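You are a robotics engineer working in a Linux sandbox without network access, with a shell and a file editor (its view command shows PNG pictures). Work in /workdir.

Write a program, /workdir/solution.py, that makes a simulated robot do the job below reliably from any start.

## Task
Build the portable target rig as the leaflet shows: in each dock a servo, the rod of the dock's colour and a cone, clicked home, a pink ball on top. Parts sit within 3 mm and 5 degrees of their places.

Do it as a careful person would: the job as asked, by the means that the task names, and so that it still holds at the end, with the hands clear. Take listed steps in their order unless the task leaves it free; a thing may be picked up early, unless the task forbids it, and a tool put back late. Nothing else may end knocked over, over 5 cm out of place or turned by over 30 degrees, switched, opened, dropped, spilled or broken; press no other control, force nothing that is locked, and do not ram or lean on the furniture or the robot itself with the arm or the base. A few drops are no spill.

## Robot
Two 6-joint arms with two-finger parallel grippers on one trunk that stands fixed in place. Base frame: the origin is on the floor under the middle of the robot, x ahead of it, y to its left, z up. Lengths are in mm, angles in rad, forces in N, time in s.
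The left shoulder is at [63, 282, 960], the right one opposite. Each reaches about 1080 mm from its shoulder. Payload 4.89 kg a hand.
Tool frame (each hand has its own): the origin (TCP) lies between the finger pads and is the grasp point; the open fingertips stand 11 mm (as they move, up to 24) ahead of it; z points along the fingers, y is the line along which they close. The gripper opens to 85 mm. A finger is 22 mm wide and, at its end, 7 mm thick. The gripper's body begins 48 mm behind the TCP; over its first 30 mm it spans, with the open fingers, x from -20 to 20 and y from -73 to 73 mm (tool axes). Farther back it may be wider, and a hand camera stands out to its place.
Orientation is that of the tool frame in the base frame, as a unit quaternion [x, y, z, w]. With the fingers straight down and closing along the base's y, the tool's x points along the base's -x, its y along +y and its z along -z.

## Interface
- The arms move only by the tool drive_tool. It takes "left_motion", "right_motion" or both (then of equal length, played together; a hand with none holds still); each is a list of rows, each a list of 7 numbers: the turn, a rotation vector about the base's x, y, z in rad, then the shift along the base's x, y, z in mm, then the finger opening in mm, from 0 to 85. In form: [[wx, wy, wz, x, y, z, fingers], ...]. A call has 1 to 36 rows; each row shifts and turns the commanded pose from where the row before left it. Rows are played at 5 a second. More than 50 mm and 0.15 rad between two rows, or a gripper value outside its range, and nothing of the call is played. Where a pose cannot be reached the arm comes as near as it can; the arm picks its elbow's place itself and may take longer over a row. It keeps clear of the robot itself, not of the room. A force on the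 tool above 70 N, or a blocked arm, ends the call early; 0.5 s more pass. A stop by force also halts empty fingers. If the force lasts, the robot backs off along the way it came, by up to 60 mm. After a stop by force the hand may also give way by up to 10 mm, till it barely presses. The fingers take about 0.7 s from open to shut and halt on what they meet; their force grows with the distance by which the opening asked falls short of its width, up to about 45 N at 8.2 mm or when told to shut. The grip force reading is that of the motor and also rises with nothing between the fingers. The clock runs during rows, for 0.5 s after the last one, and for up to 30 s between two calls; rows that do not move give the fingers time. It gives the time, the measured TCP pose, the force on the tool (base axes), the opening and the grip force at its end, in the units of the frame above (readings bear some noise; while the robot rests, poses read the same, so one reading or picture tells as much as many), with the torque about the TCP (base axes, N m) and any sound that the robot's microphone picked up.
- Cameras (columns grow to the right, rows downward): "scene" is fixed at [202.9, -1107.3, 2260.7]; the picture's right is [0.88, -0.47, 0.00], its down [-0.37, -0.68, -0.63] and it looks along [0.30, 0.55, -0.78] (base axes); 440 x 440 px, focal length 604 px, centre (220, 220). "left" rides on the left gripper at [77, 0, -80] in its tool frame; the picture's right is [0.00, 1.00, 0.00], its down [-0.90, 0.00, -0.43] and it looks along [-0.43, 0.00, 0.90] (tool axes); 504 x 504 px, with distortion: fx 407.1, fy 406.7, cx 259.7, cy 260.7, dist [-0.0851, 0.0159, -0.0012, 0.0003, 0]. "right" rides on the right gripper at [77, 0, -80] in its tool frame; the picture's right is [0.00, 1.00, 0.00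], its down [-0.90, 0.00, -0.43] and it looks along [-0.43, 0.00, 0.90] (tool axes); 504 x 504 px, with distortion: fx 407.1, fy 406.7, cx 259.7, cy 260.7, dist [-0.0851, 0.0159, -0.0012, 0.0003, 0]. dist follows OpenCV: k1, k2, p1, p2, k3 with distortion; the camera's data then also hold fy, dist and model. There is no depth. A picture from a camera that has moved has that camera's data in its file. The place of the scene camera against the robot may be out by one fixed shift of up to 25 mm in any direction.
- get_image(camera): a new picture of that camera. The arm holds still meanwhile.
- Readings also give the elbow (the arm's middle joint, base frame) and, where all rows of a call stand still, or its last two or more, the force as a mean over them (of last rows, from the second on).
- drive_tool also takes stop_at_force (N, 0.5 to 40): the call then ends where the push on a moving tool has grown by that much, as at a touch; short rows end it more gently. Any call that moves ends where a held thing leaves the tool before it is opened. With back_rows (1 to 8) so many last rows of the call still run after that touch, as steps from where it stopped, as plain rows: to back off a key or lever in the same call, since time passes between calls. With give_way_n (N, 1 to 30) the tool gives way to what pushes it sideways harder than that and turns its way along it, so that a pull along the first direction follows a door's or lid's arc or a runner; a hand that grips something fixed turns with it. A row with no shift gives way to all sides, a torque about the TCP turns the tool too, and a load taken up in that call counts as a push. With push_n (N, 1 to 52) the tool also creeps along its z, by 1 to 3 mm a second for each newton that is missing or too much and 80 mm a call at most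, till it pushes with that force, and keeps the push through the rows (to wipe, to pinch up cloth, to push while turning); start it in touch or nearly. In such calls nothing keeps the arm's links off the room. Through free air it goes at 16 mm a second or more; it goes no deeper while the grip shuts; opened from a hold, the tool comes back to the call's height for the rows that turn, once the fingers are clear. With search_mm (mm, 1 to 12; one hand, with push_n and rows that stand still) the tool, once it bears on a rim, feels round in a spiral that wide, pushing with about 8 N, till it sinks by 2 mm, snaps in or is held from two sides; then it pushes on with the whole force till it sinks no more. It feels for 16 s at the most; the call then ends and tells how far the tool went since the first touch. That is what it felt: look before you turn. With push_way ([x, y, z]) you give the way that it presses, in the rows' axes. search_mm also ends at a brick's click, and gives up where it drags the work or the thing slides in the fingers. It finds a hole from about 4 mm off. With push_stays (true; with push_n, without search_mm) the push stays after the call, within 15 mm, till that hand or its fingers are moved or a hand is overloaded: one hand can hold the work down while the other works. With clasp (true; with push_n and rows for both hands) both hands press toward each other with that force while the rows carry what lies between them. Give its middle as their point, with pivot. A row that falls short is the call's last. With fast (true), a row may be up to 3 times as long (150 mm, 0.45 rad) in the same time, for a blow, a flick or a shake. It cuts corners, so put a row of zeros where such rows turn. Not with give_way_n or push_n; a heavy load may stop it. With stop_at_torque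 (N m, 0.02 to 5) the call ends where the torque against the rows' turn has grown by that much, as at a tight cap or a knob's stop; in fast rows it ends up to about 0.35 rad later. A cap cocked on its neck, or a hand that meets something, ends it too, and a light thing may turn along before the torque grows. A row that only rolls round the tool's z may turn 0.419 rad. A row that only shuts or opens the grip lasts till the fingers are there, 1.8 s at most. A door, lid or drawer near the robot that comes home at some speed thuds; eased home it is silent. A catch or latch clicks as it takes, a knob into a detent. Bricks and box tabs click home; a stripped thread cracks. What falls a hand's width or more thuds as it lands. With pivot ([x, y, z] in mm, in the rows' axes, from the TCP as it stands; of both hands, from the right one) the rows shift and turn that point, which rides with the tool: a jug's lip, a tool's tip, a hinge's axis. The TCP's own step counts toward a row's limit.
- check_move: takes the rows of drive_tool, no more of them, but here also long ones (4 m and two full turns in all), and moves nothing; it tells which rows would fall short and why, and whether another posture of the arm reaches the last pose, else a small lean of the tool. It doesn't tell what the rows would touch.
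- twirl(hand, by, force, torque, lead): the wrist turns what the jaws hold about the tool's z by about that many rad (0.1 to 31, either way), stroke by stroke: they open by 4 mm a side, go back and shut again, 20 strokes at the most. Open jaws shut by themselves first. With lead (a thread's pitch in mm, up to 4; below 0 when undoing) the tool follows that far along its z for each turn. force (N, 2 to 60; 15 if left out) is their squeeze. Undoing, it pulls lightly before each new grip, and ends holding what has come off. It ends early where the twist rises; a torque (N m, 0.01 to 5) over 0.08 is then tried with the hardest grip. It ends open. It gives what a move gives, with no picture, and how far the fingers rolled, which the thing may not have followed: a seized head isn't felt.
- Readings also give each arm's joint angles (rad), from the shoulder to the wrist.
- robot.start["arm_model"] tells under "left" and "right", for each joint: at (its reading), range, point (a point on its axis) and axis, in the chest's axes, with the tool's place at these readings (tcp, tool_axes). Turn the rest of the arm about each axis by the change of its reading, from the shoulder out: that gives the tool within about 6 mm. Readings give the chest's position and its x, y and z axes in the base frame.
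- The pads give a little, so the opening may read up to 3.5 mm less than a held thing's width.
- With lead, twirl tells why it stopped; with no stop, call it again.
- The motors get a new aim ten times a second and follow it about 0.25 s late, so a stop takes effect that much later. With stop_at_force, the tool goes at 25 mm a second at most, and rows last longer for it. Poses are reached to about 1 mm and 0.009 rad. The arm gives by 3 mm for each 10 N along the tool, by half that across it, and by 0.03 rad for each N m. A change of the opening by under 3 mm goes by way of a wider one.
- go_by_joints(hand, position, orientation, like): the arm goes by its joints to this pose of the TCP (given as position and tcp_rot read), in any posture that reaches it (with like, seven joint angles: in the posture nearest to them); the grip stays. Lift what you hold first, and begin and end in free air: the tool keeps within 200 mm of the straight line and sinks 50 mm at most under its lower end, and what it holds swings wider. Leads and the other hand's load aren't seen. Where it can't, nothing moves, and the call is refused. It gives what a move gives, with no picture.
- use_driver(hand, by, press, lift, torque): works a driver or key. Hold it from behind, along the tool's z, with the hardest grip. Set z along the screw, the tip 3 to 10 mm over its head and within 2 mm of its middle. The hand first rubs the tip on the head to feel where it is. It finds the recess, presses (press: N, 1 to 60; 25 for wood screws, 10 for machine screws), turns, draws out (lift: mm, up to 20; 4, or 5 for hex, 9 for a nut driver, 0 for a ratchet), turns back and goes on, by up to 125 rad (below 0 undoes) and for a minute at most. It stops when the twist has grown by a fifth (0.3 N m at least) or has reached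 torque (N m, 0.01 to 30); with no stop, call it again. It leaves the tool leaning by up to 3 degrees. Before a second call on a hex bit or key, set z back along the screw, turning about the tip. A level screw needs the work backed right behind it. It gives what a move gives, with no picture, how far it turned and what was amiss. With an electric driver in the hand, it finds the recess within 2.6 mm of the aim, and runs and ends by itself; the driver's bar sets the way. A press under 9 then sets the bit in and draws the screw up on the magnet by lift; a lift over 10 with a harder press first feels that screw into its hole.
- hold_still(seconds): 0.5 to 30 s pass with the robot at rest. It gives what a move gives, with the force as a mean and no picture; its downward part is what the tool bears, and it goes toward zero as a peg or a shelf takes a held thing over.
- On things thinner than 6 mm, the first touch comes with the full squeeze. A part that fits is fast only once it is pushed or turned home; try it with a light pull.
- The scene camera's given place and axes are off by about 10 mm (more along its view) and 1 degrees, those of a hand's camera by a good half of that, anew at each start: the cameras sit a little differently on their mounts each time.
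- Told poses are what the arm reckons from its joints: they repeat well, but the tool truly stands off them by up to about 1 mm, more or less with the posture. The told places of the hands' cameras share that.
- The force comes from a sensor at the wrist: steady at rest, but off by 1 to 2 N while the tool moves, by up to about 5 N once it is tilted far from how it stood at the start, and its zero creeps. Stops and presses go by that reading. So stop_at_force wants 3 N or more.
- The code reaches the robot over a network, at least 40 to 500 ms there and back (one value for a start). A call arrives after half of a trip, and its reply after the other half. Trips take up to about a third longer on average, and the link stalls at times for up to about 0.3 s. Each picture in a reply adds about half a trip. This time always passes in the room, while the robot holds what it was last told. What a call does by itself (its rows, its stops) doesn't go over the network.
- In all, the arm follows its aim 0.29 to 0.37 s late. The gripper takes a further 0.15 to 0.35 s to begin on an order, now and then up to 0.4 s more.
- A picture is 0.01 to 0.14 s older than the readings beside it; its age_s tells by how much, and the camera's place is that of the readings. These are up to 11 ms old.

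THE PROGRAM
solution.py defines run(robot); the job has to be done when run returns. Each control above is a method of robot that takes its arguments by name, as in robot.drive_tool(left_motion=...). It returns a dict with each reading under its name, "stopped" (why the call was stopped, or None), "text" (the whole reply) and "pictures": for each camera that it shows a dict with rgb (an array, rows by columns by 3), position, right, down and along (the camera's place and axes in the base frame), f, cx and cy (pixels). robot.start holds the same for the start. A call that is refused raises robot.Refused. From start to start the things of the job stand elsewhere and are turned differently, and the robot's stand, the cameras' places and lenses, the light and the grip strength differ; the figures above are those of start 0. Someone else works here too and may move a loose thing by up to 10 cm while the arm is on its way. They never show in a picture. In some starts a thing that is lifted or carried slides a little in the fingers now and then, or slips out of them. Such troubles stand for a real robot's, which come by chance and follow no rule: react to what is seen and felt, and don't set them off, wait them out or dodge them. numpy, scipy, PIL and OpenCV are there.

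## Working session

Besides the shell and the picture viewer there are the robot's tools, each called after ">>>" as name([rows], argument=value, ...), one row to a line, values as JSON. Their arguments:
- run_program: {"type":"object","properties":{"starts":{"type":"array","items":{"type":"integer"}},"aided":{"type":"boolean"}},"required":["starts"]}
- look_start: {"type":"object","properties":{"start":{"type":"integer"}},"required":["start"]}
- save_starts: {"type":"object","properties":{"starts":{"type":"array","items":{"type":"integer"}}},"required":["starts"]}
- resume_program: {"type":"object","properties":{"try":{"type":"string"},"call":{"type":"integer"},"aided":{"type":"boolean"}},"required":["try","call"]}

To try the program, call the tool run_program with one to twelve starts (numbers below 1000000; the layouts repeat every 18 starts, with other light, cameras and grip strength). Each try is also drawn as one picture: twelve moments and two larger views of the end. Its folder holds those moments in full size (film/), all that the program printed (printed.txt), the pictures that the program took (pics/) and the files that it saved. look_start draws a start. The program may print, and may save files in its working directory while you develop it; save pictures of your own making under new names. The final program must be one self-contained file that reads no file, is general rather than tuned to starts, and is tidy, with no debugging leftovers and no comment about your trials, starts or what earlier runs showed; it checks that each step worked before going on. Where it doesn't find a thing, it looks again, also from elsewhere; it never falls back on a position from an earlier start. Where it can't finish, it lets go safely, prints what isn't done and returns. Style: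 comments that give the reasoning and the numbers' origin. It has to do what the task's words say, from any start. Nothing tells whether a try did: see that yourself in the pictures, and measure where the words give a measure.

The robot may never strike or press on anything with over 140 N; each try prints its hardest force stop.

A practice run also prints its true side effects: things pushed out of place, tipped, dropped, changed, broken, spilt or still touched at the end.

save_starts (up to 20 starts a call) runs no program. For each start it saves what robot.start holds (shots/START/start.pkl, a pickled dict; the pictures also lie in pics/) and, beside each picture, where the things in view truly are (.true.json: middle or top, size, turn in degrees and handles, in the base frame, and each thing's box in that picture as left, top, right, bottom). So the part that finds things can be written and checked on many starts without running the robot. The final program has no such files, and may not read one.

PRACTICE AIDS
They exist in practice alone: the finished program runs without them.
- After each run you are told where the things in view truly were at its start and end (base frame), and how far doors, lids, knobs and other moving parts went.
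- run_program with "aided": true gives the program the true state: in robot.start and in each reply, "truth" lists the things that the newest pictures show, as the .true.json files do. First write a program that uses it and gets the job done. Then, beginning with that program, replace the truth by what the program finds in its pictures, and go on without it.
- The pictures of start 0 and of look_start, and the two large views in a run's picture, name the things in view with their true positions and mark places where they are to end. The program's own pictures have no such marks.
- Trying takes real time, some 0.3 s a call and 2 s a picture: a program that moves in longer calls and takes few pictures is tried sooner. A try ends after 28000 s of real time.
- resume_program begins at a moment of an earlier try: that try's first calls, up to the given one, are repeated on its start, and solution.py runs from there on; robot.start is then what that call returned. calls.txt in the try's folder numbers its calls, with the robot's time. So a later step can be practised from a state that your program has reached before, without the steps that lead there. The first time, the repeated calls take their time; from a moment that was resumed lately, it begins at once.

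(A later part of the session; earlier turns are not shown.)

View /workdir/v/sheet6.png

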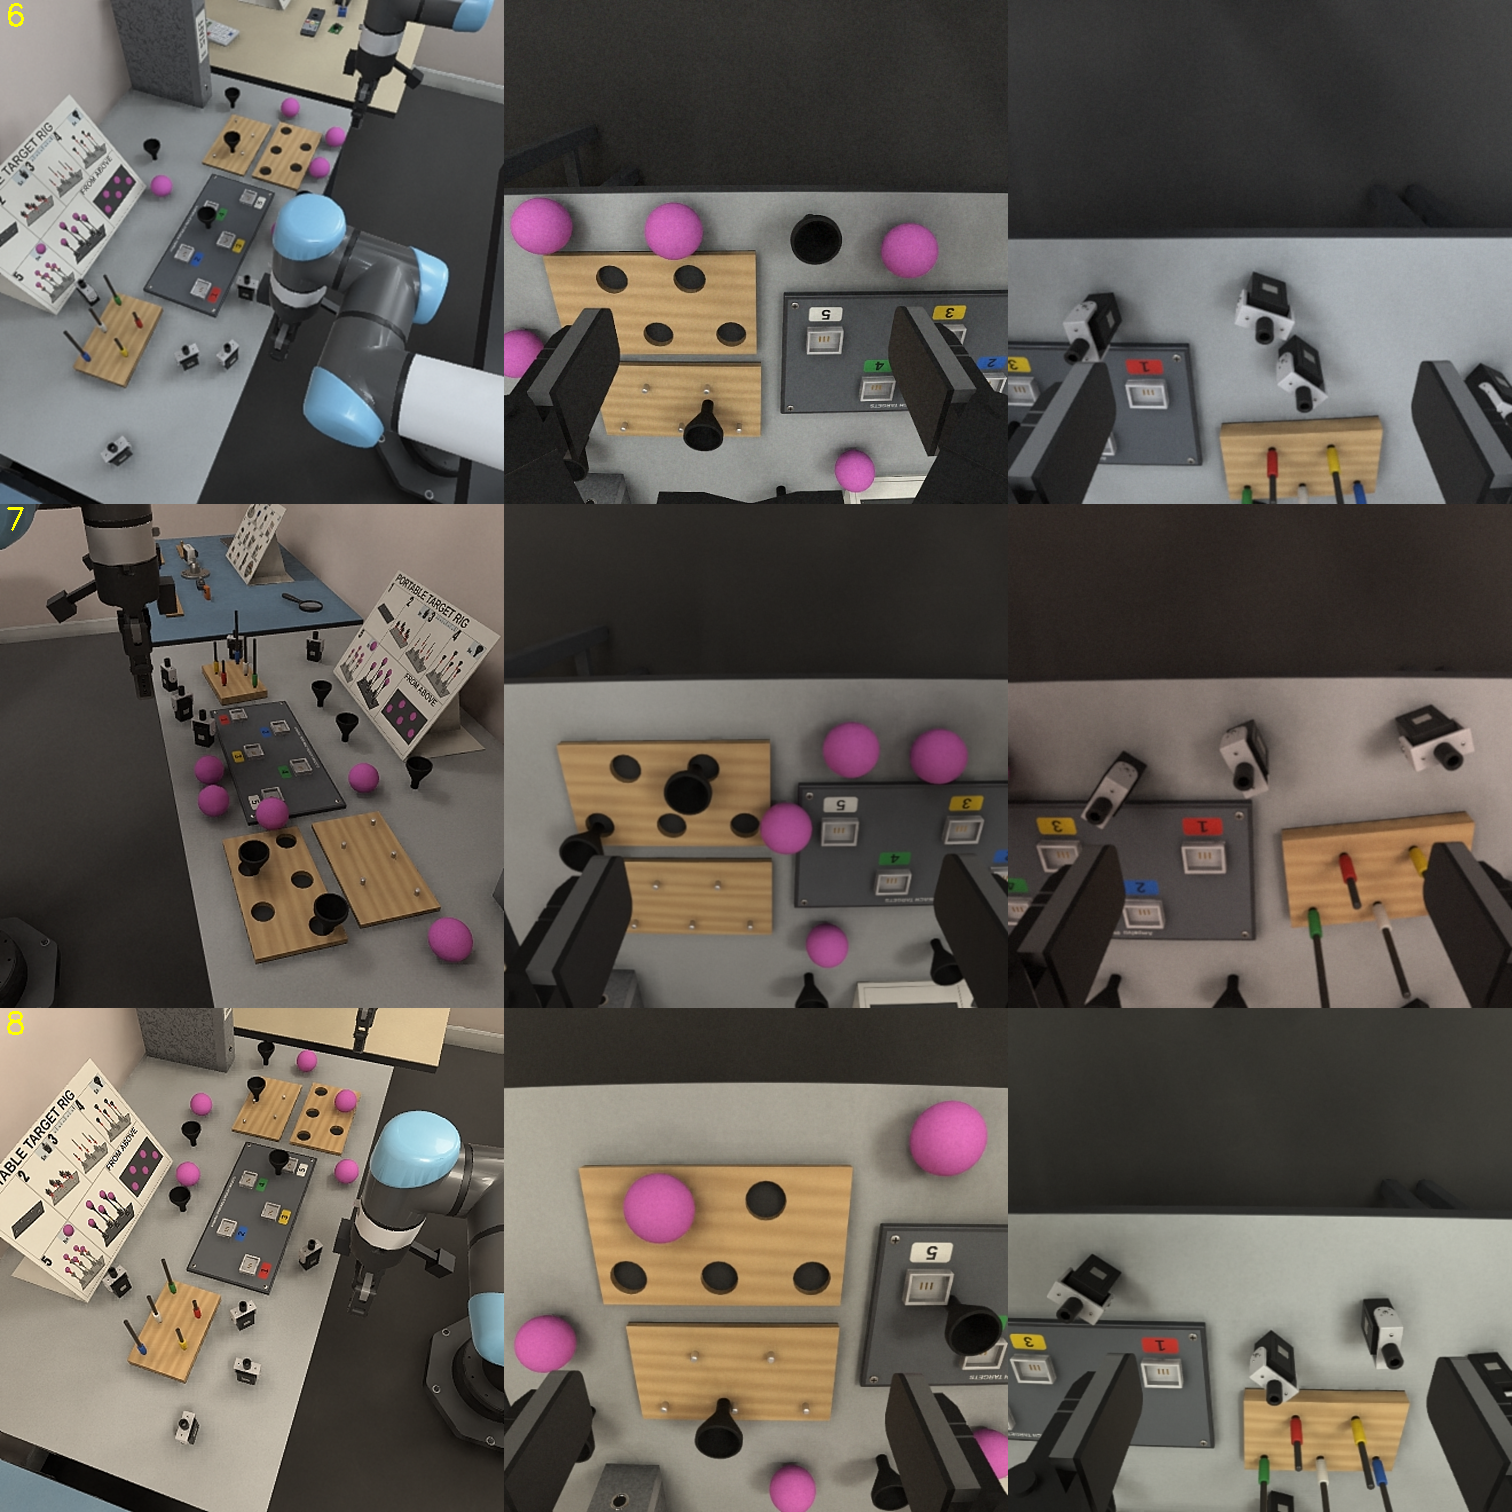

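View /workdir/v/sheet9.png

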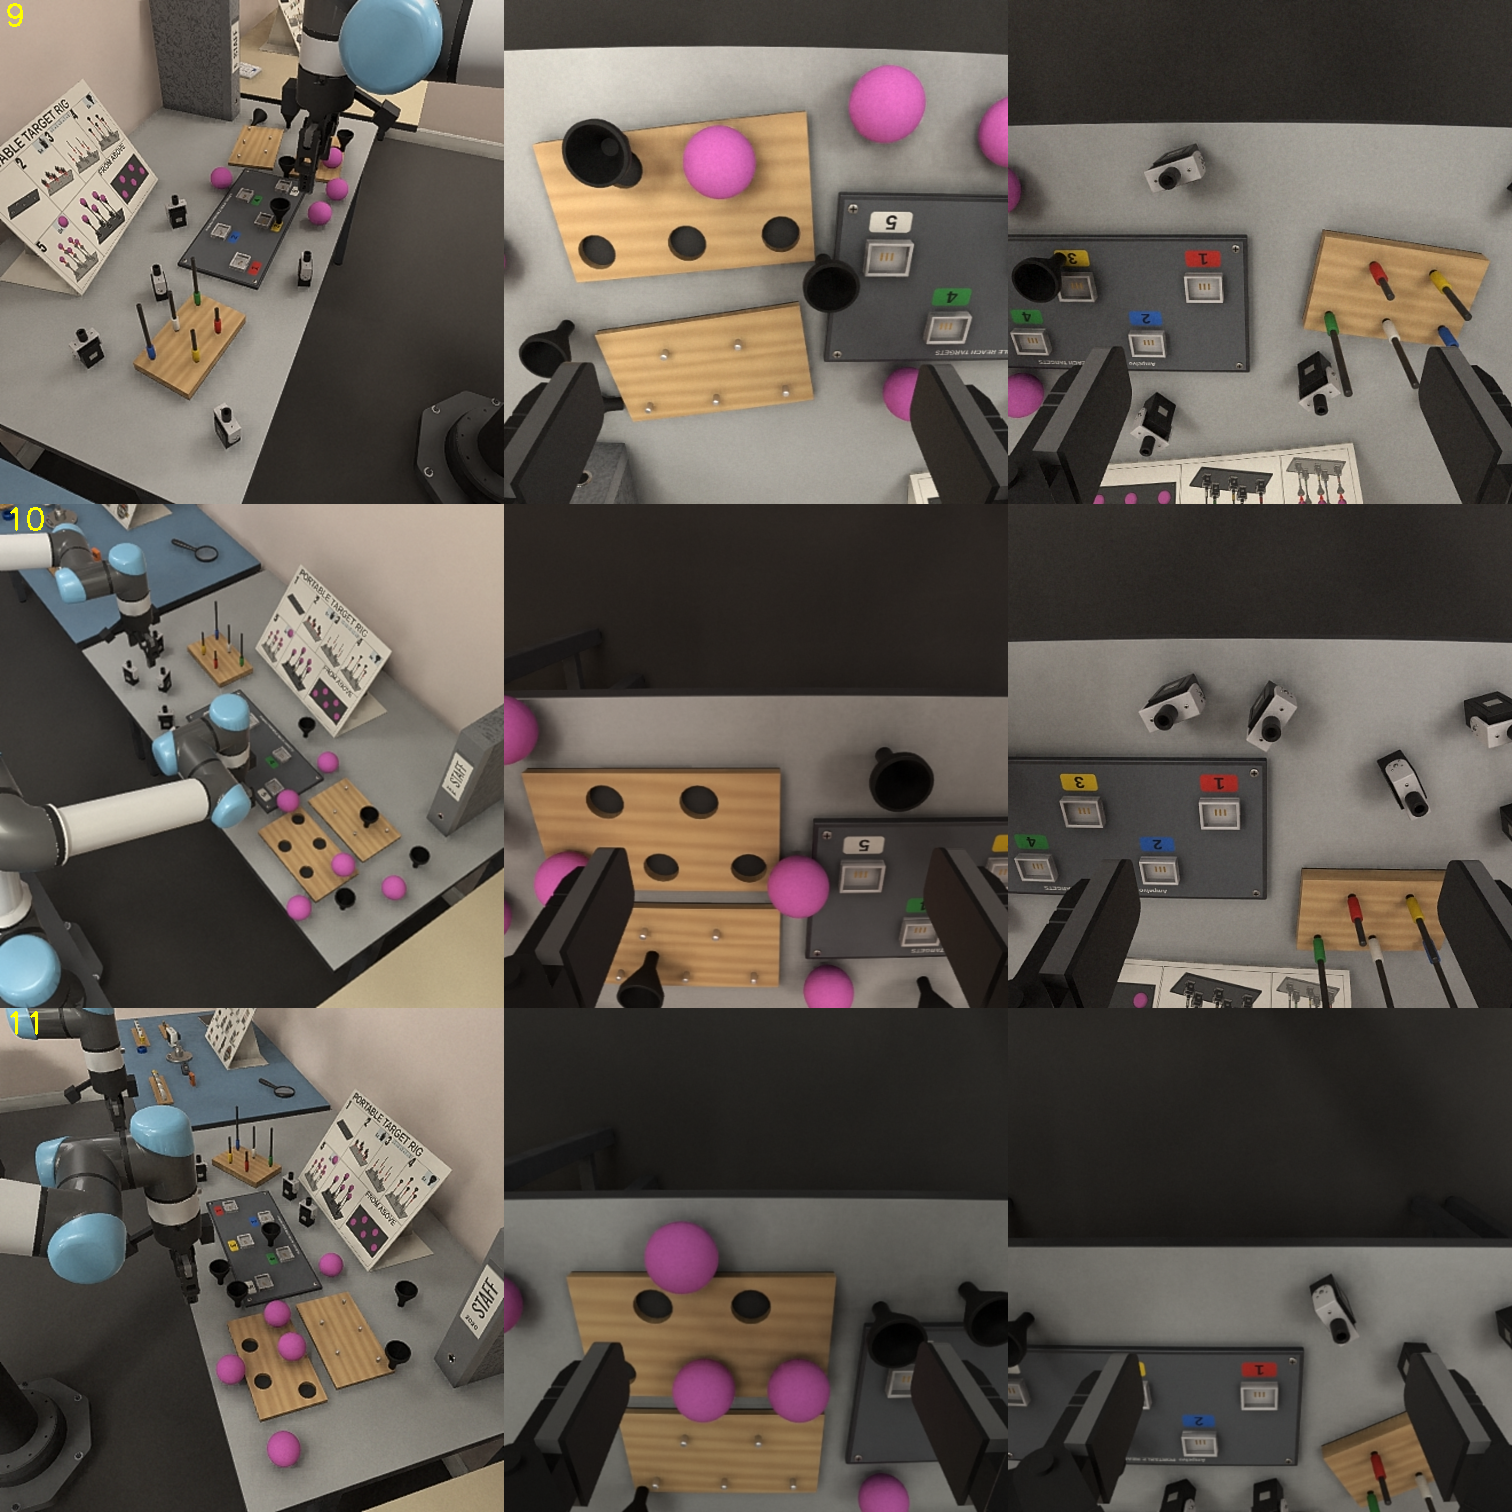

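View /workdir/v/sheet12.png

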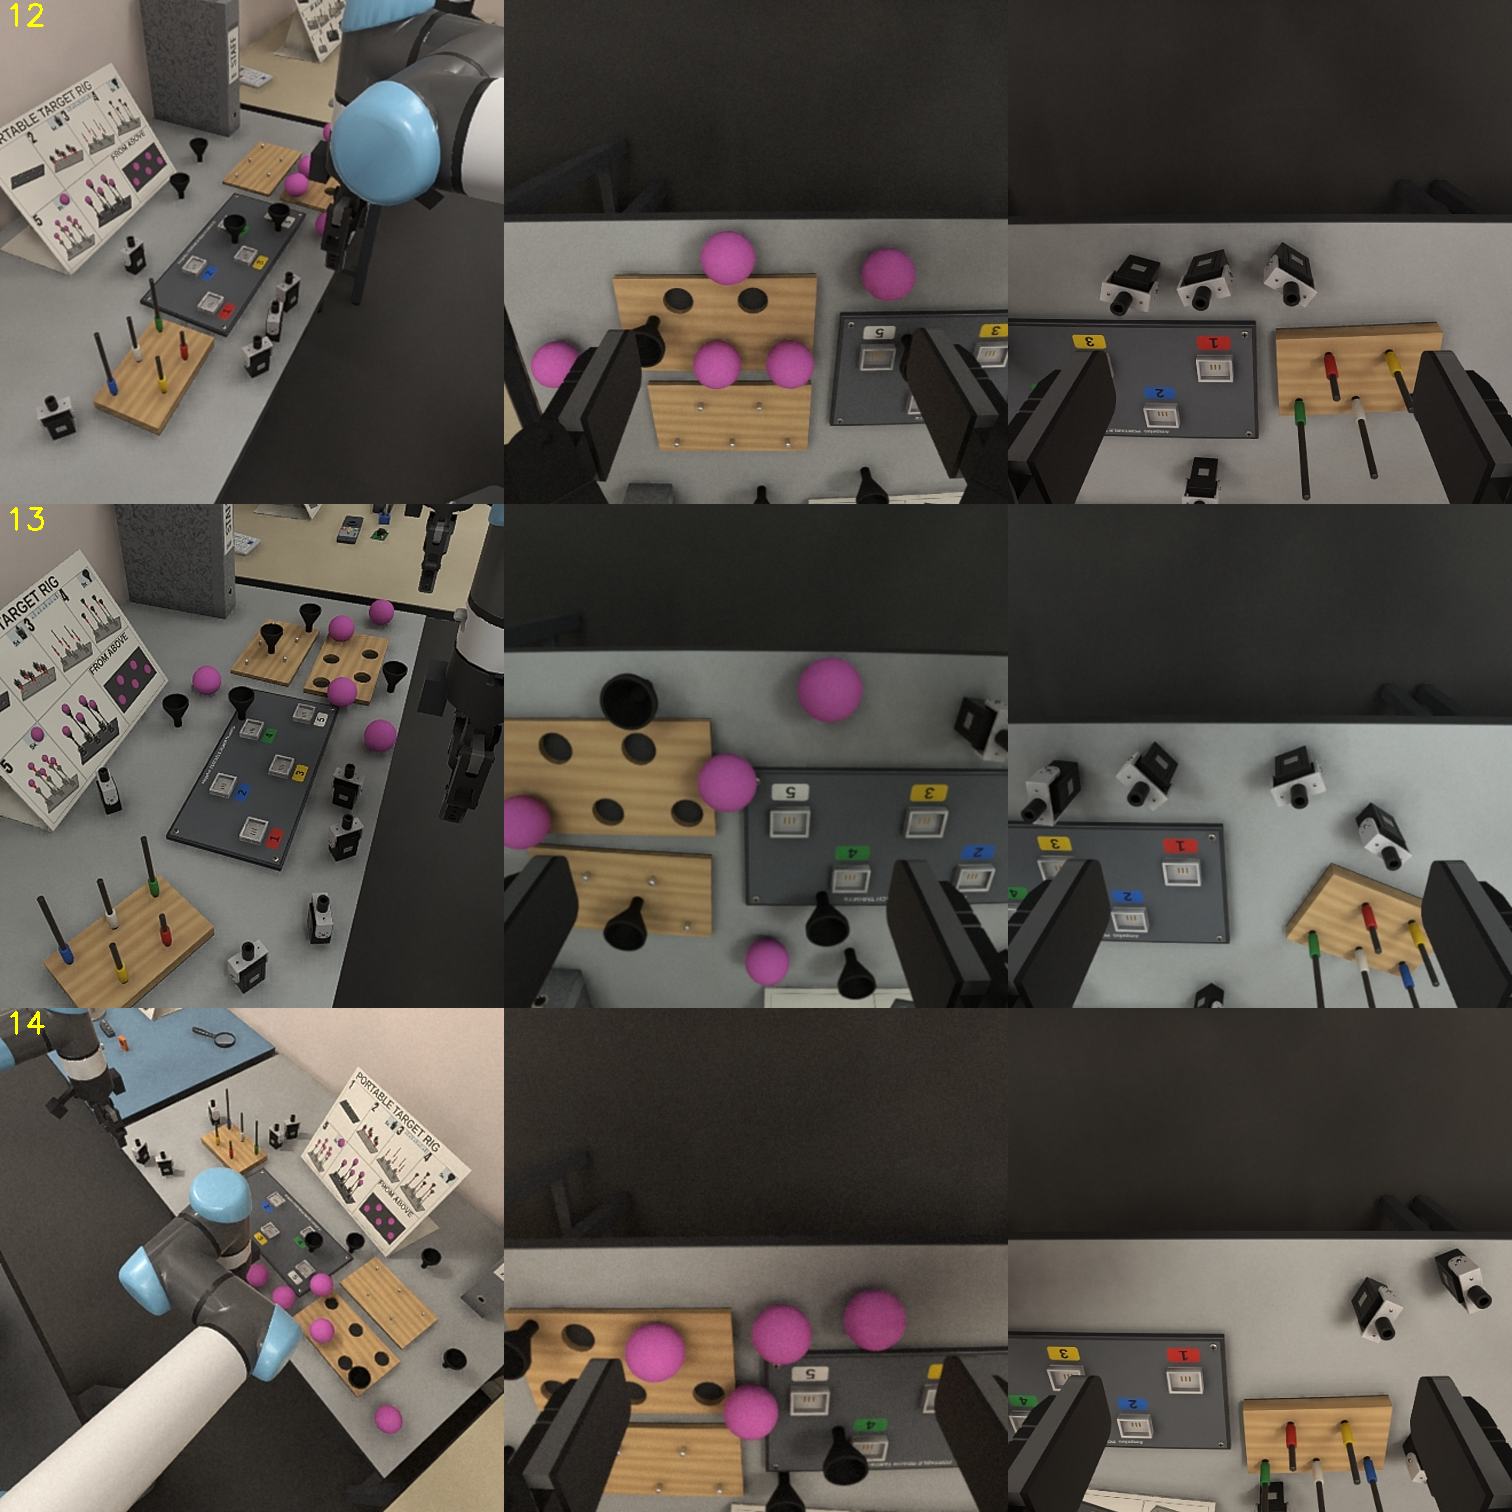

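View /workdir/v/sheet15.png

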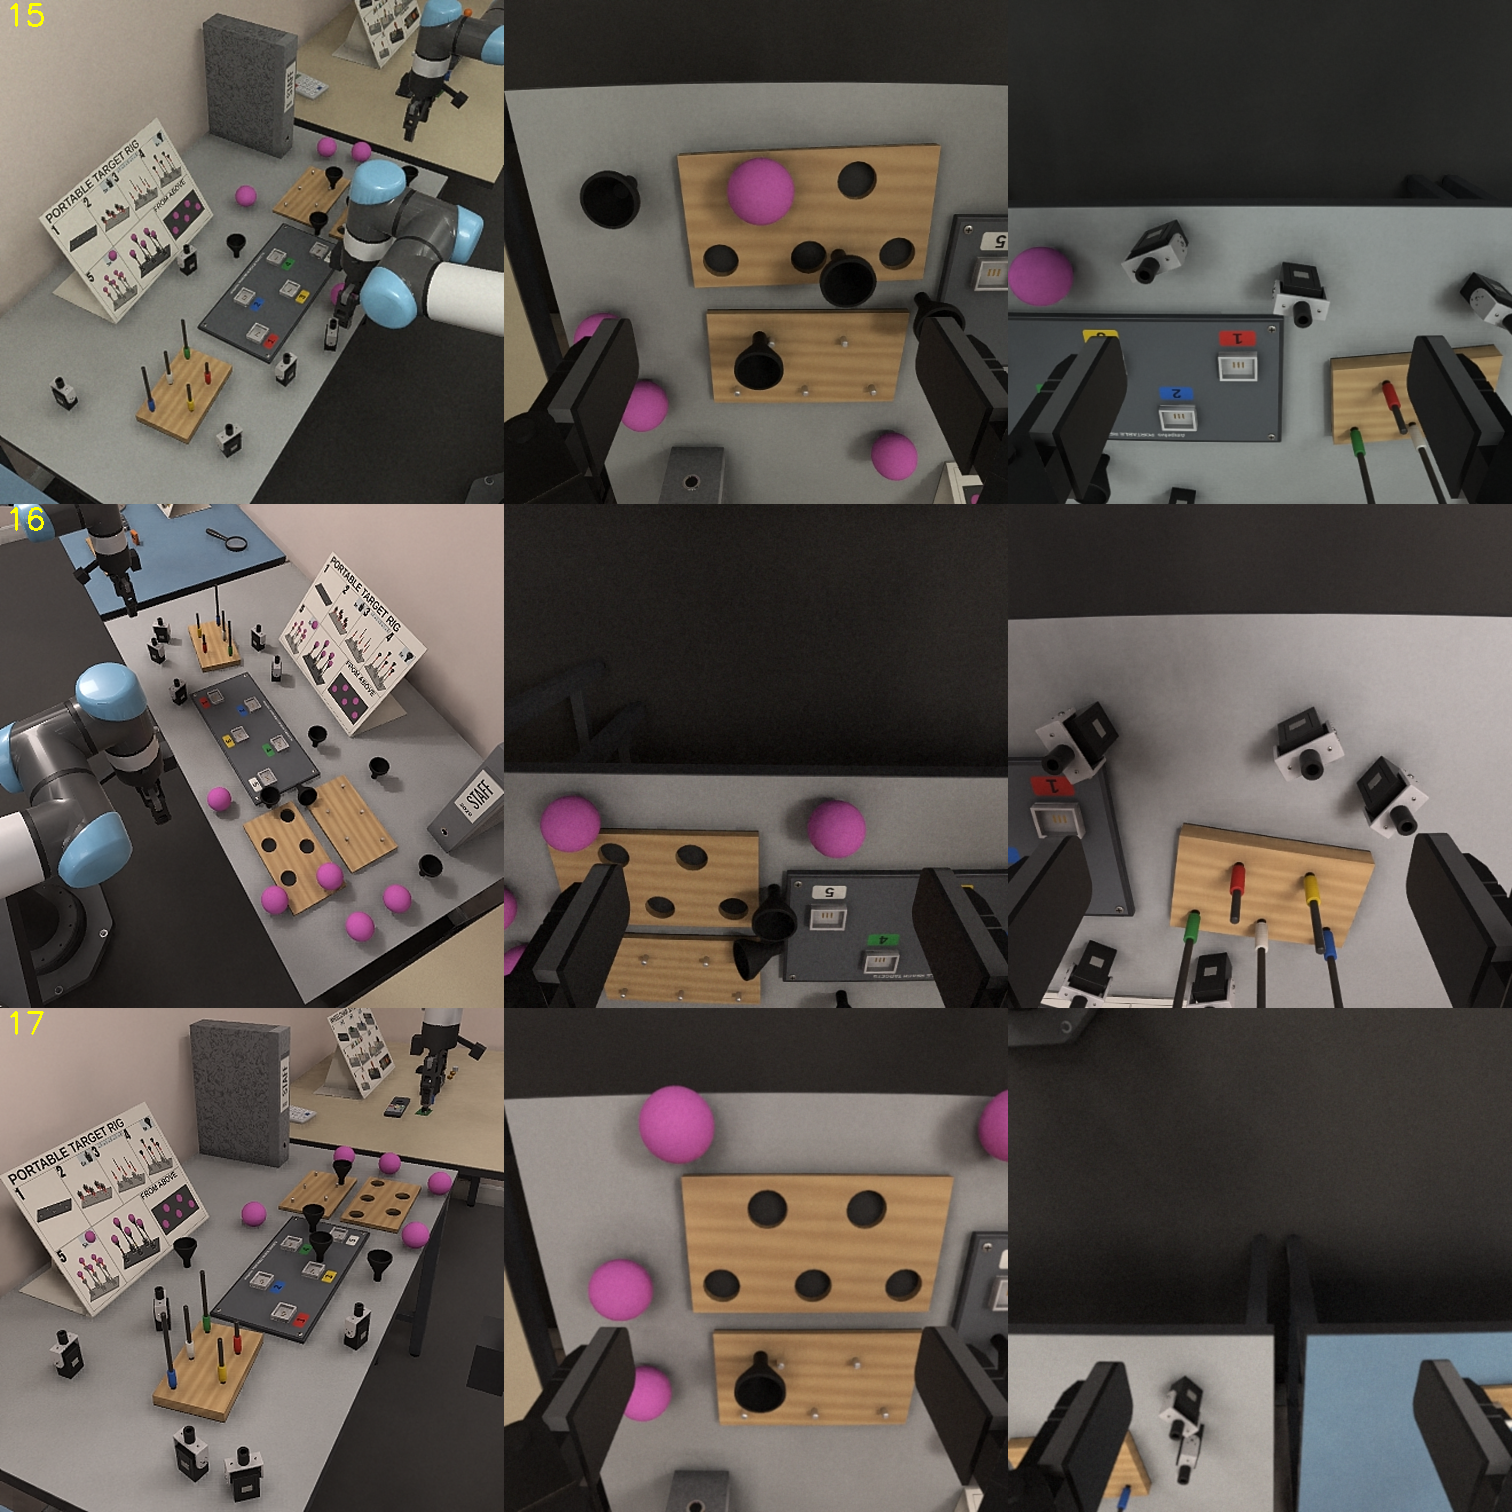

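```bash
cd /workdir && cat > xlib.py <<'E'
import numpy as np, time, pickle
from scipy.spatial.transform import Rotation as Rot
DOWN=np.diag([-1.,1.,-1.])
CAM_P=np.array([77.,0,-80]); CAM_R=np.array([[0,1,0],[-0.9022,0,-0.4314],[-0.4314,0,0.9022]]).T
def Rz(a): return Rot.from_rotvec([0,0,a]).as_matrix()
def Ry(a): return Rot.from_rotvec([0,a,0]).as_matrix()
def Rx(a): return Rot.from_rotvec([a,0,0]).as_matrix()
rad=np.radians
class X:
    def __init__(s,robot):
        s.r=robot; s.last=robot.start; s.g={h:min(85,robot.start[h+'_finger_gap']) for h in('left','right')}; s.n=0
    def pose(s,h): return np.array(s.last[h+'_position']),Rot.from_quat(s.last[h+'_tcp_rot']).as_matrix()
    def call(s,name,**k):
        t=time.time(); r=getattr(s.r,name)(**k)
        if 'left_position' in r or 'right_position' in r: s.last={**s.last,**r}
        s.n+=1
        return r
    def show(s,h,r,tag=''):
        print(s.n,tag,h,'t',r.get('t'),r.get(h+'_position'),'F',r.get(h+'_force'),'T',r.get(h+'_wrist_torque'),'gap',r.get(h+'_finger_gap'),r.get(h+'_gripper_force'),'stop',r['stopped'],{k:v for k,v in r.items() if not k.startswith(('left_','right_','chest')) and k not in('t','text','pictures','stopped','truth','arm_model')})
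    def move(s,h,p=None,R=None,g=None,step=45,rstep=0.14,hold=0,tag='',**k):
        p0,R0=s.pose(h)
        p=p0 if p is None else np.array(p,float); R=R0 if R is None else R
        if g is not None: s.g[h]=g
        w=Rot.from_matrix(R@R0.T).as_rotvec(); d=p-p0
        n=int(max(1,np.ceil(np.linalg.norm(d)/step),np.ceil(np.linalg.norm(w)/rstep)))
        rows=[[*map(float,w/n),*map(float,d/n),s.g[h]]]*n+[[0]*6+[s.g[h]]]*hold
        while rows:
            r=s.call('drive_tool',**{h+'_motion':rows[:36]},**k); rows=rows[36:]
            if r['stopped']: break
        s.show(h,r,tag)
        return r
    def aim(s,h,target,dist,yaw,pitch):
        # camera looks at target; pitch 0 = straight down, yaw about z
        R=Rz(rad(yaw))@Ry(-rad(pitch)+np.arcsin(.4314))@DOWN
        along=R@CAM_R[:,2]
        return np.array(target)-dist*along-R@CAM_P,R
    def pic(s,h,name=None):
        r=s.call('get_image',camera=h)
        return r['pictures'][h]
E
cat > mk.sh <<'E'
#!/bin/bash
cat xlib.py $1 > solution.py
E
chmod +x mk.sh
cat > e1.py <<'E'
def run(robot):
    x=X(robot)
    t=time.time()
    r=x.move('right',[560,-400,1080]); print(r['text']); print(list(r['pictures'].keys()), time.time()-t, time.process_time())
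    print([m for m in dir(robot) if not m.startswith('_')])
    for tgt,dist in (([1150,30,870],420),([1150,130,900],270),([1150,-70,900],270),([1110,130,800],270),([1110,-70,800],270)):
        p,R=x.aim('left',tgt,dist,0,55)
        r=x.move('left',p,R)
        x.pic('left')
    print(time.time()-t)
    x.move('left',[700,200,1050],DOWN)
    for tgt,dist,yaw,pitch in (([780,150,750],190,0,15),([673,158,790],190,0,25),([673,158,790],200,-46,55),([712,320,790],200,57,55),([830,330,800],260,0,45)):
        p,R=x.aim('left',tgt,dist,yaw,pitch)
        p0,_=x.pose('left')
        x.move('left',[p0[0],p0[1],1000]); x.move('left',[p[0],p[1],1000],R)
        r=x.move('left',p,R)
        x.pic('left')
    x.move('left',[600,300,1080],DOWN)
    for tgt,dist,yaw,pitch in (([893,-193,800],190,0,10),([893,-193,780],220,0,55)):
        p,R=x.aim('right',tgt,dist,yaw,pitch)
        p0,_=x.pose('right')
        x.move('right',[p0[0],p0[1],1000]); x.move('right',[p[0],p[1],1000],R)
        r=x.move('right',p,R)
        r=x.call('get_image',camera='right'); print(r['text'])
E
./mk.sh e1.py
```

```text
(no output)
```

>>> run_program(starts=[0])

```text
start 0: the program ran to its end; ended at 52 s after 41 calls; force stops 0; side effects: none; picture: runs/003_start0/film.png
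truly, at the start (base frame, mm): target ball middle [1002.0, -189.0, 769.0], turned -57.0 degrees; target ball middle [979.0, 19.0, 769.0], turned 96.0 degrees; target ball middle [717.0, -556.0, 769.0], turned -177.0 degrees; target ball middle [661.0, -289.0, 769.0], turned -20.0 degrees; target ball middle [642.0, -398.0, 769.0], turned -156.0 degrees; target servo middle [1092.0, 350.0, 782.0], turned -132.0 degrees; red grip rod middle [801.0, 276.0, 787.0], turned -82.0 degrees; ball cone middle [893.0, -193.0, 779.0], turned -9.0 degrees; target servo middle [657.0, 21.0, 782.0], turned -57.0 degrees; blue grip rod middle [855.0, 390.0, 827.0], turned -82.0 degrees; ball cone middle [912.0, -268.0, 779.0], turned 81.0 degrees; target servo middle [673.0, 158.0, 782.0], turned -136.0 degrees; yellow grip rod middle [791.0, 345.0, 797.0], turned -82.0 degrees; ball cone middle [1049.0, -338.0, 769.0], turned 43.0 degrees; target servo middle [712.0, 320.0, 782.0], turned 147.0 degrees; green grip rod middle [875.0, 252.0, 817.0], turned -82.0 degrees
truly, at the end (base frame, mm): target ball middle [1002.0, -189.0, 769.0], turned -57.0 degrees; target ball middle [979.0, 19.0, 769.0], turned 96.0 degrees; target ball middle [717.0, -556.0, 769.0], turned -177.0 degrees; target ball middle [661.0, -289.0, 769.0], turned -20.0 degrees; target ball middle [642.0, -398.0, 769.0], turned -156.0 degrees; target servo middle [1092.0, 350.0, 782.0], turned -132.0 degrees; red grip rod middle [801.0, 276.0, 787.0], turned -82.0 degrees; ball cone middle [893.0, -193.0, 779.0], turned -9.0 degrees; target servo middle [657.0, 21.0, 782.0], turned -57.0 degrees; blue grip rod middle [855.0, 390.0, 827.0], turned -82.0 degrees; ball cone middle [912.0, -268.0, 779.0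], turned 81.0 degrees; target servo middle [673.0, 158.0, 782.0], turned -136.0 degrees; yellow grip rod middle [791.0, 345.0, 797.0], turned -82.0 degrees; ball cone middle [1049.0, -338.0, 769.0], turned 43.0 degrees; target servo middle [712.0, 320.0, 782.0], turned 147.0 degrees; green grip rod middle [875.0, 252.0, 817.0], turned -82.0 degrees
.5] T [0.07, -0.08, 0.03] gap 85.1 0.1 stop None {"left joints allow a turn about the tool's z of": [2.269, -3.665]}
26  left t 33.9 [681.6, 270.4, 998.6] F [0.2, 0.3, -0.6] T [-0.02, 0.01, -0.03] gap 85.1 0.0 stop None {"left joints allow a turn about the tool's z of": [4.189, -1.92]}
27  left t 35.3 [680.6, 272.3, 873.4] F [0.7, 0.6, -0.2] T [-0.08, 0.09, 0.0] gap 85.1 0.0 stop None {"left joints allow a turn about the tool's z of": [4.189, -1.92]}
29  left t 36.8 [680.5, 272.3, 1000.2] F [0.2, 0.7, -0.4] T [-0.06, 0.02, -0.05] gap 85.1 0.0 stop None {"left joints allow a turn about the tool's z of": [4.189, -1.92]}
30  left t 39.2 [745.5, 330.2, 999.6] F [-0.1, -1.1, -1.1] T [0.16, -0.08, 0.03] gap 85.1 0.1 stop None {"left joints allow a turn about the tool's z of": [2.967, -3.142]}
31  left t 40.4 [745.3, 329.1, 934.5] F [0.2, -0.4, -0.7] T [0.07, -0.02, 0.02] gap 85.1 0.1 stop None {"left joints allow a turn about the tool's z of": [2.967, -2.967]}
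33  left t 42.4 [599.1, 300.6, 1079.4] F [0.2, 0.4, -0.5] T [-0.03, 0.05, -0.01] gap 85.1 0.2 stop None {"left joints allow a turn about the tool's z of": [2.967, -2.967]}
34  right t 43.5 [559.8, -400.0, 1000.1] F [-0.8, -0.1, 0.7] T [0.03, -0.13, 0.01] gap 85.1 0.1 stop None {"right joints allow a turn about the tool's z of": [3.142, -2.793]}
35  right t 46.2 [854.7, -226.5, 998.7] F [0.0, 0.4, 0.4] T [-0.07, -0.02, 0.05] gap 85.1 0.0 stop None {'right hand out of reach, approached as far as the arm can': 'row 9 (row 9: joint 3 at its end (1 is at the shoulder); short by 27.0 mm and 0.017 rad)', "right joints allow a turn about the tool's z of": [2.967, -2.967]}
36  right t 47.2 [857.4, -225.0, 989.3] F [-0.2, 0.5, 0.6] T [-0.08, -0.04, 0.04] gap 85.1 0.1 stop None {'right hand out of reach, approached as far as the arm can': 'row 1 (row 1: joint 3 at its end (1 is at the shoulder); short by 32.0 mm and 0.017 rad)', "right joints allow a turn about the tool's z of": [2.967, -2.967]}
taken
38  right t 48.4 [856.0, -225.5, 999.5] F [-0.5, -0.2, 0.6] T [0.03, -0.06, 0.0] gap 85.1 0.1 stop None {"right joints allow a turn about the tool's z of": [0.0, 0.0]}
39  right t 50.5 [821.0, -192.7, 1000.9] F [-1.3, -0.3, 0.0] T [0.05, -0.19, 0.01] gap 85.1 0.0 stop None {"right joints allow a turn about the tool's z of": [2.793, -3.142]}
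40  right t 51.9 [818.9, -192.2, 874.4] F [-1.0, -0.2, -0.2] T [0.03, -0.15, -0.01] gap 85.1 0.1 stop None {"right joints allow a turn about the tool's z of": [2.793, -3.142]}
taken
```

```bash
cd /workdir; ls runs/003_start0 runs/003_start0/pics; head -40 runs/003_start0/printed.txt; head -5 runs/003_start0/calls.txt
```

```text
runs/003_start0:
calls.txt
film
film.png
pics
printed.txt
solution.py

runs/003_start0/pics:
000_left.json
000_left.png
000_right.json
000_right.png
000_scene.json
000_scene.png
004_left.json
004_left.png
006_left.json
006_left.png
008_left.json
008_left.png
011_left.json
011_left.png
013_left.json
013_left.png
019_left.json
019_left.png
024_left.json
024_left.png
029_left.json
029_left.png
034_left.json
034_left.png
039_left.json
039_left.png
045_right.json
045_right.png
050_right.json
050_right.png
1  right t 1.6 [559.8, -400.7, 1080.2] F [-0.5, -0.1, 0.1] T [0.0, -0.05, 0.0] gap 85.1 0.0 stop None {"right joints allow a turn about the tool's z of": [3.142, -2.793]}
t: 1.6
left_position: [673.9, 297.2, 1022.2]
left_tcp_rot: [0.0, 1.0, 0.0, 0.0]
left_force: [-0.2, -0.2, -0.8]
left_wrist_torque: [0.02, -0.05, 0.01]
left_finger_gap: 85.1
left_gripper_force: 0.1
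left_joint angles: [-0.019, 0.316, 0.0, 1.511, 1.827, 1.571, -0.019]
left_elbow: [192.1, 415.1, 1364.2]
right_position: [559.8, -400.7, 1080.2]
right_tcp_rot: [0.0, 1.0, 0.002, 0.001]
right_force: [-0.5, -0.1, 0.1]
right_wrist_torque: [0.0, -0.05, 0.0]
right_finger_gap: 85.1
right_gripper_force: 0.0
right_joint angles: [-0.234, -0.012, 0.0, 1.744, 1.731, 1.567, -0.234]
right_elbow: [55.8, -411.9, 1385.1]
right joints allow a turn about the tool's z of: [3.142, -2.793]
chest position: [-0.1, 0.0, 960.0]
chest axes: [[1.0, -0.0001, 0.0], [0.0001, 1.0, 0.0001], [0.0, -0.0001, 1.0]]
[] 0.6710200309753418 0.24962151
['Refused', 'start']
2  left t 5.1 [912.3, 30.8, 1079.8] F [0.4, -0.9, -1.4] T [0.12, -0.04, 0.04] gap 85.1 0.1 stop None {"left joints allow a turn about the tool's z of": [3.316, -2.618]}
4  left t 6.7 [999.7, 103.4, 1037.2] F [0.2, -1.3, -1.3] T [0.15, -0.06, 0.1] gap 85.1 0.0 stop None {'left hand out of reach, approached as far as the arm can': 'row 3 (row 3: joint 3 at its end (1 is at the shoulder); short by 6.0 mm and 0.0 rad)', "left joints allow a turn about the tool's z of": [3.142, -2.793]}
6  left t 8.7 [999.1, 98.3, 1036.8] F [0.1, -0.8, -0.8] T [0.1, -0.03, 0.05] gap 85.1 0.1 stop None {'left hand out of reach, approached as far as the arm can': 'row 1 (row 1: joint 3 at its end (1 is at the shoulder); short by 41.0 mm and 0.0 rad)', "left joints allow a turn about the tool's z of": [3.142, -2.793]}
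8  left t 10.5 [995.1, 130.4, 923.5] F [0.5, -0.8, -1.1] T [0.12, -0.01, 0.05] gap 85.1 0.0 stop None {"left joints allow a turn about the tool's z of": [3.142, -2.793]}
10  left t 12.3 [993.9, 25.4, 923.4] F [0.3, -0.9, -0.8] T [0.11, -0.02, 0.05] gap 85.1 0.0 stop None {'left hand out of reach, approached as far as the arm can': 'row 3 (row 3: joint 3 at its end (1 is at the shoulder); short by 16.0 mm and 0.0 rad)', "left joints allow a turn about the tool's z of": [3.316, -2.793]}
8.454673290252686
12  left t 15.2 [699.8, 199.9, 1050.1] F [0.0, -0.1, -0.1] T [0.03, -0.01, -0.02] gap 85.1 0.1 stop None {"left joints allow a turn about the tool's z of": [3.142, -2.793]}
13  left t 16.3 [700.0, 199.9, 1000.1] F [0.0, 0.0, -0.3] T [0.0, -0.01, 0.0] gap 85.1 0.0 stop None {"left joints allow a turn about the tool's z of": [3.142, -2.793]}
14  left t 17.7 [791.1, 150.3, 999.3] F [-0.1, 0.6, -0.4] T [-0.11, -0.01, 0.01] gap 85.1 0.0 stop None {"left joints allow a turn about the tool's z of": [3.142, -2.793]}
15  left t 19.3 [792.7, 150.1, 841.3] F [0.0, 0.9, 0.3] T [-0.11, -0.03, 0.03] gap 85.1 0.1 stop None {"left joints allow a turn about the tool's z of": [3.142, -2.793]}
17  left t 21.1 [792.2, 150.3, 1000.9] F [0.1, 0.4, -0.3] T [-0.06, 0.01, -0.01] gap 85.1 0.1 stop None {"left joints allow a turn about the tool's z of": [3.142, -2.793]}
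18  left t 22.4 [669.1, 157.6, 999.6] F [0.2, 0.3, -0.2] T [-0.04, 0.03, -0.01] gap 85.1 0.1 stop None {"left joints allow a turn about the tool's z of": [3.142, -2.793]}
19  left t 23.8 [668.4, 158.1, 881.2] F [0.4, 0.1, -0.2] T [0.0, 0.06, 0.02] gap 85.1 0.1 stop None {"left joints allow a turn about the tool's z of": [3.142, -2.793]}
21  left t 25.4 [668.8, 157.9, 1000.0] F [0.1, 0.1, -0.4] T [-0.01, 0.01, -0.01] gap 85.1 0.0 stop None {"left joints allow a turn about the tool's z of": [3.142, -2.793]}
22  left t 27.6 [632.7, 199.2, 1000.0] F [0.8, -1.3, -1.4] T [0.13, 0.02, 0.03] gap 85.1 0.1 stop None {"left joints allow a turn about the tool's z of": [2.269, -3.665]}
23  left t 28.9 [632.9, 199.0, 872.6] F [0.6, -0.8, -1.0] T [0.06, 0.01, 0.01] gap 85.1 0.1 stop None {"left joints allow a turn about the tool's z of": [2.269, -3.665]}
25  left t 30.5 [633.0, 199.7, 1000.9] F [0.0, -1.0, -1.5] T [0.07, -0.08, 0.03] gap 85.1 0.1 stop None {"left joints allow a turn about the tool's z of": [2.269, -3.665]}
1 1.6 s drive_tool
2 5.1 s drive_tool
3 5.2 s get_image
4 6.7 s drive_tool
5 6.8 s get_image
```

View /workdir/runs/003_start0/film.png

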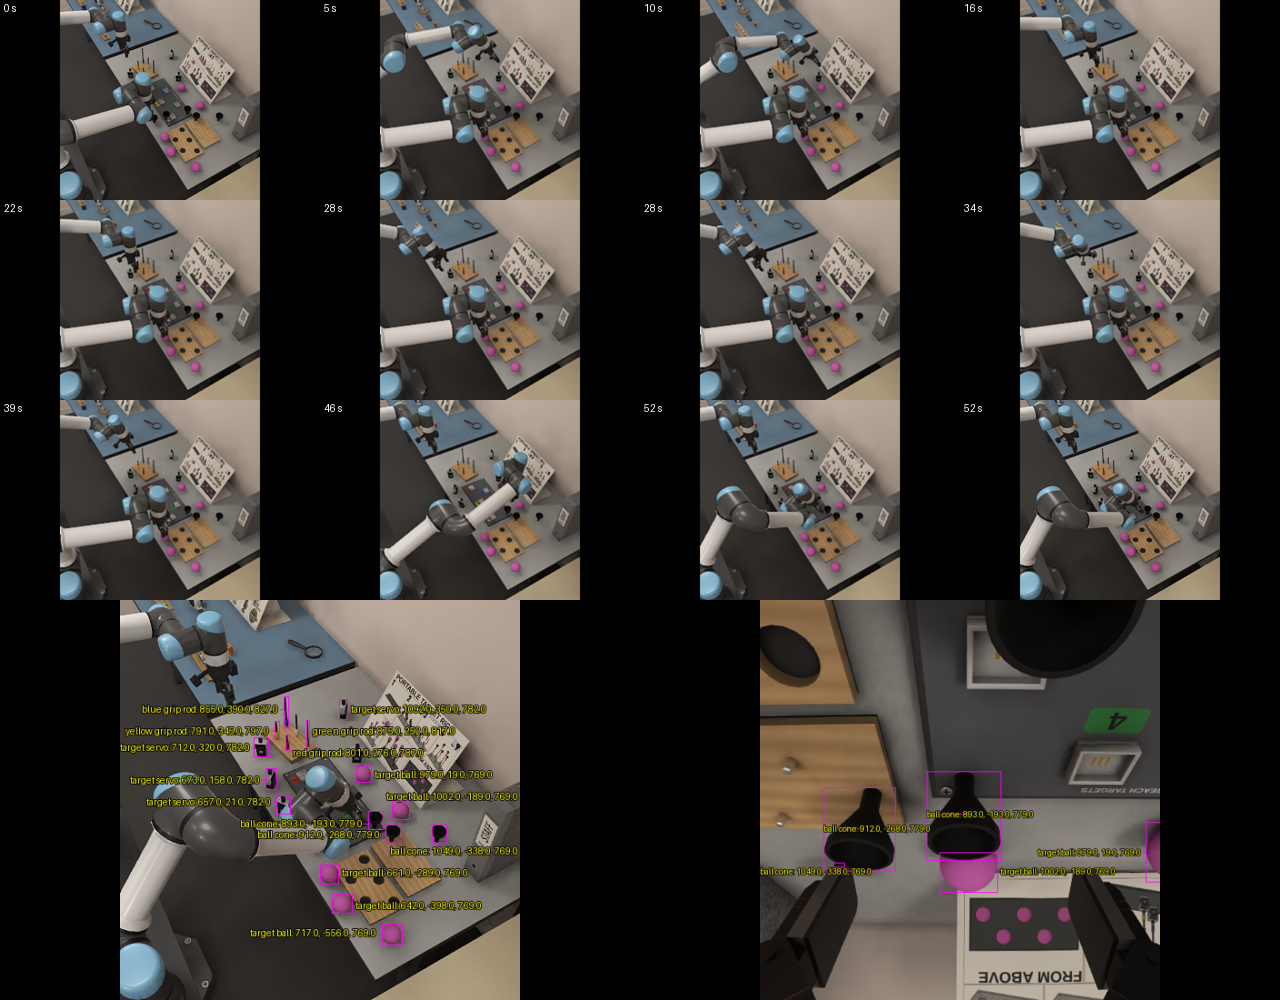

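```bash
cd /workdir && cat > mont.py <<'E'
import sys, cv2, numpy as np
# usage: mont.py out cols scale rot files...
out,cols,sc,rot=sys.argv[1],int(sys.argv[2]),float(sys.argv[3]),int(sys.argv[4])
ims=[]
for f in sys.argv[5:]:
    im=cv2.imread(f)
    if rot: im=im[::-1,::-1]
    im=cv2.resize(im,(int(504*sc),int(504*sc)),interpolation=cv2.INTER_CUBIC if sc>1 else cv2.INTER_AREA).copy()
    cv2.putText(im,f.split('/')[-1][:-4],(3,14),0,0.5,(0,255,255),1)
    ims.append(im)
while len(ims)%cols: ims.append(ims[0]*0)
cv2.imwrite(out,np.vstack([np.hstack(ims[i:i+cols]) for i in range(0,len(ims),cols)]))
E
P=runs/003_start0/pics; python3 mont.py v/a.png 2 1.6 1 $P/004_left.png $P/006_left.png $P/011_left.png $P/013_left.png;  python3 mont.py v/b.png 3 1.1 1 $P/019_left.png $P/024_left.png $P/029_left.png $P/034_left.png $P/039_left.png $P/045_right.png
```

```text
(no output)
```

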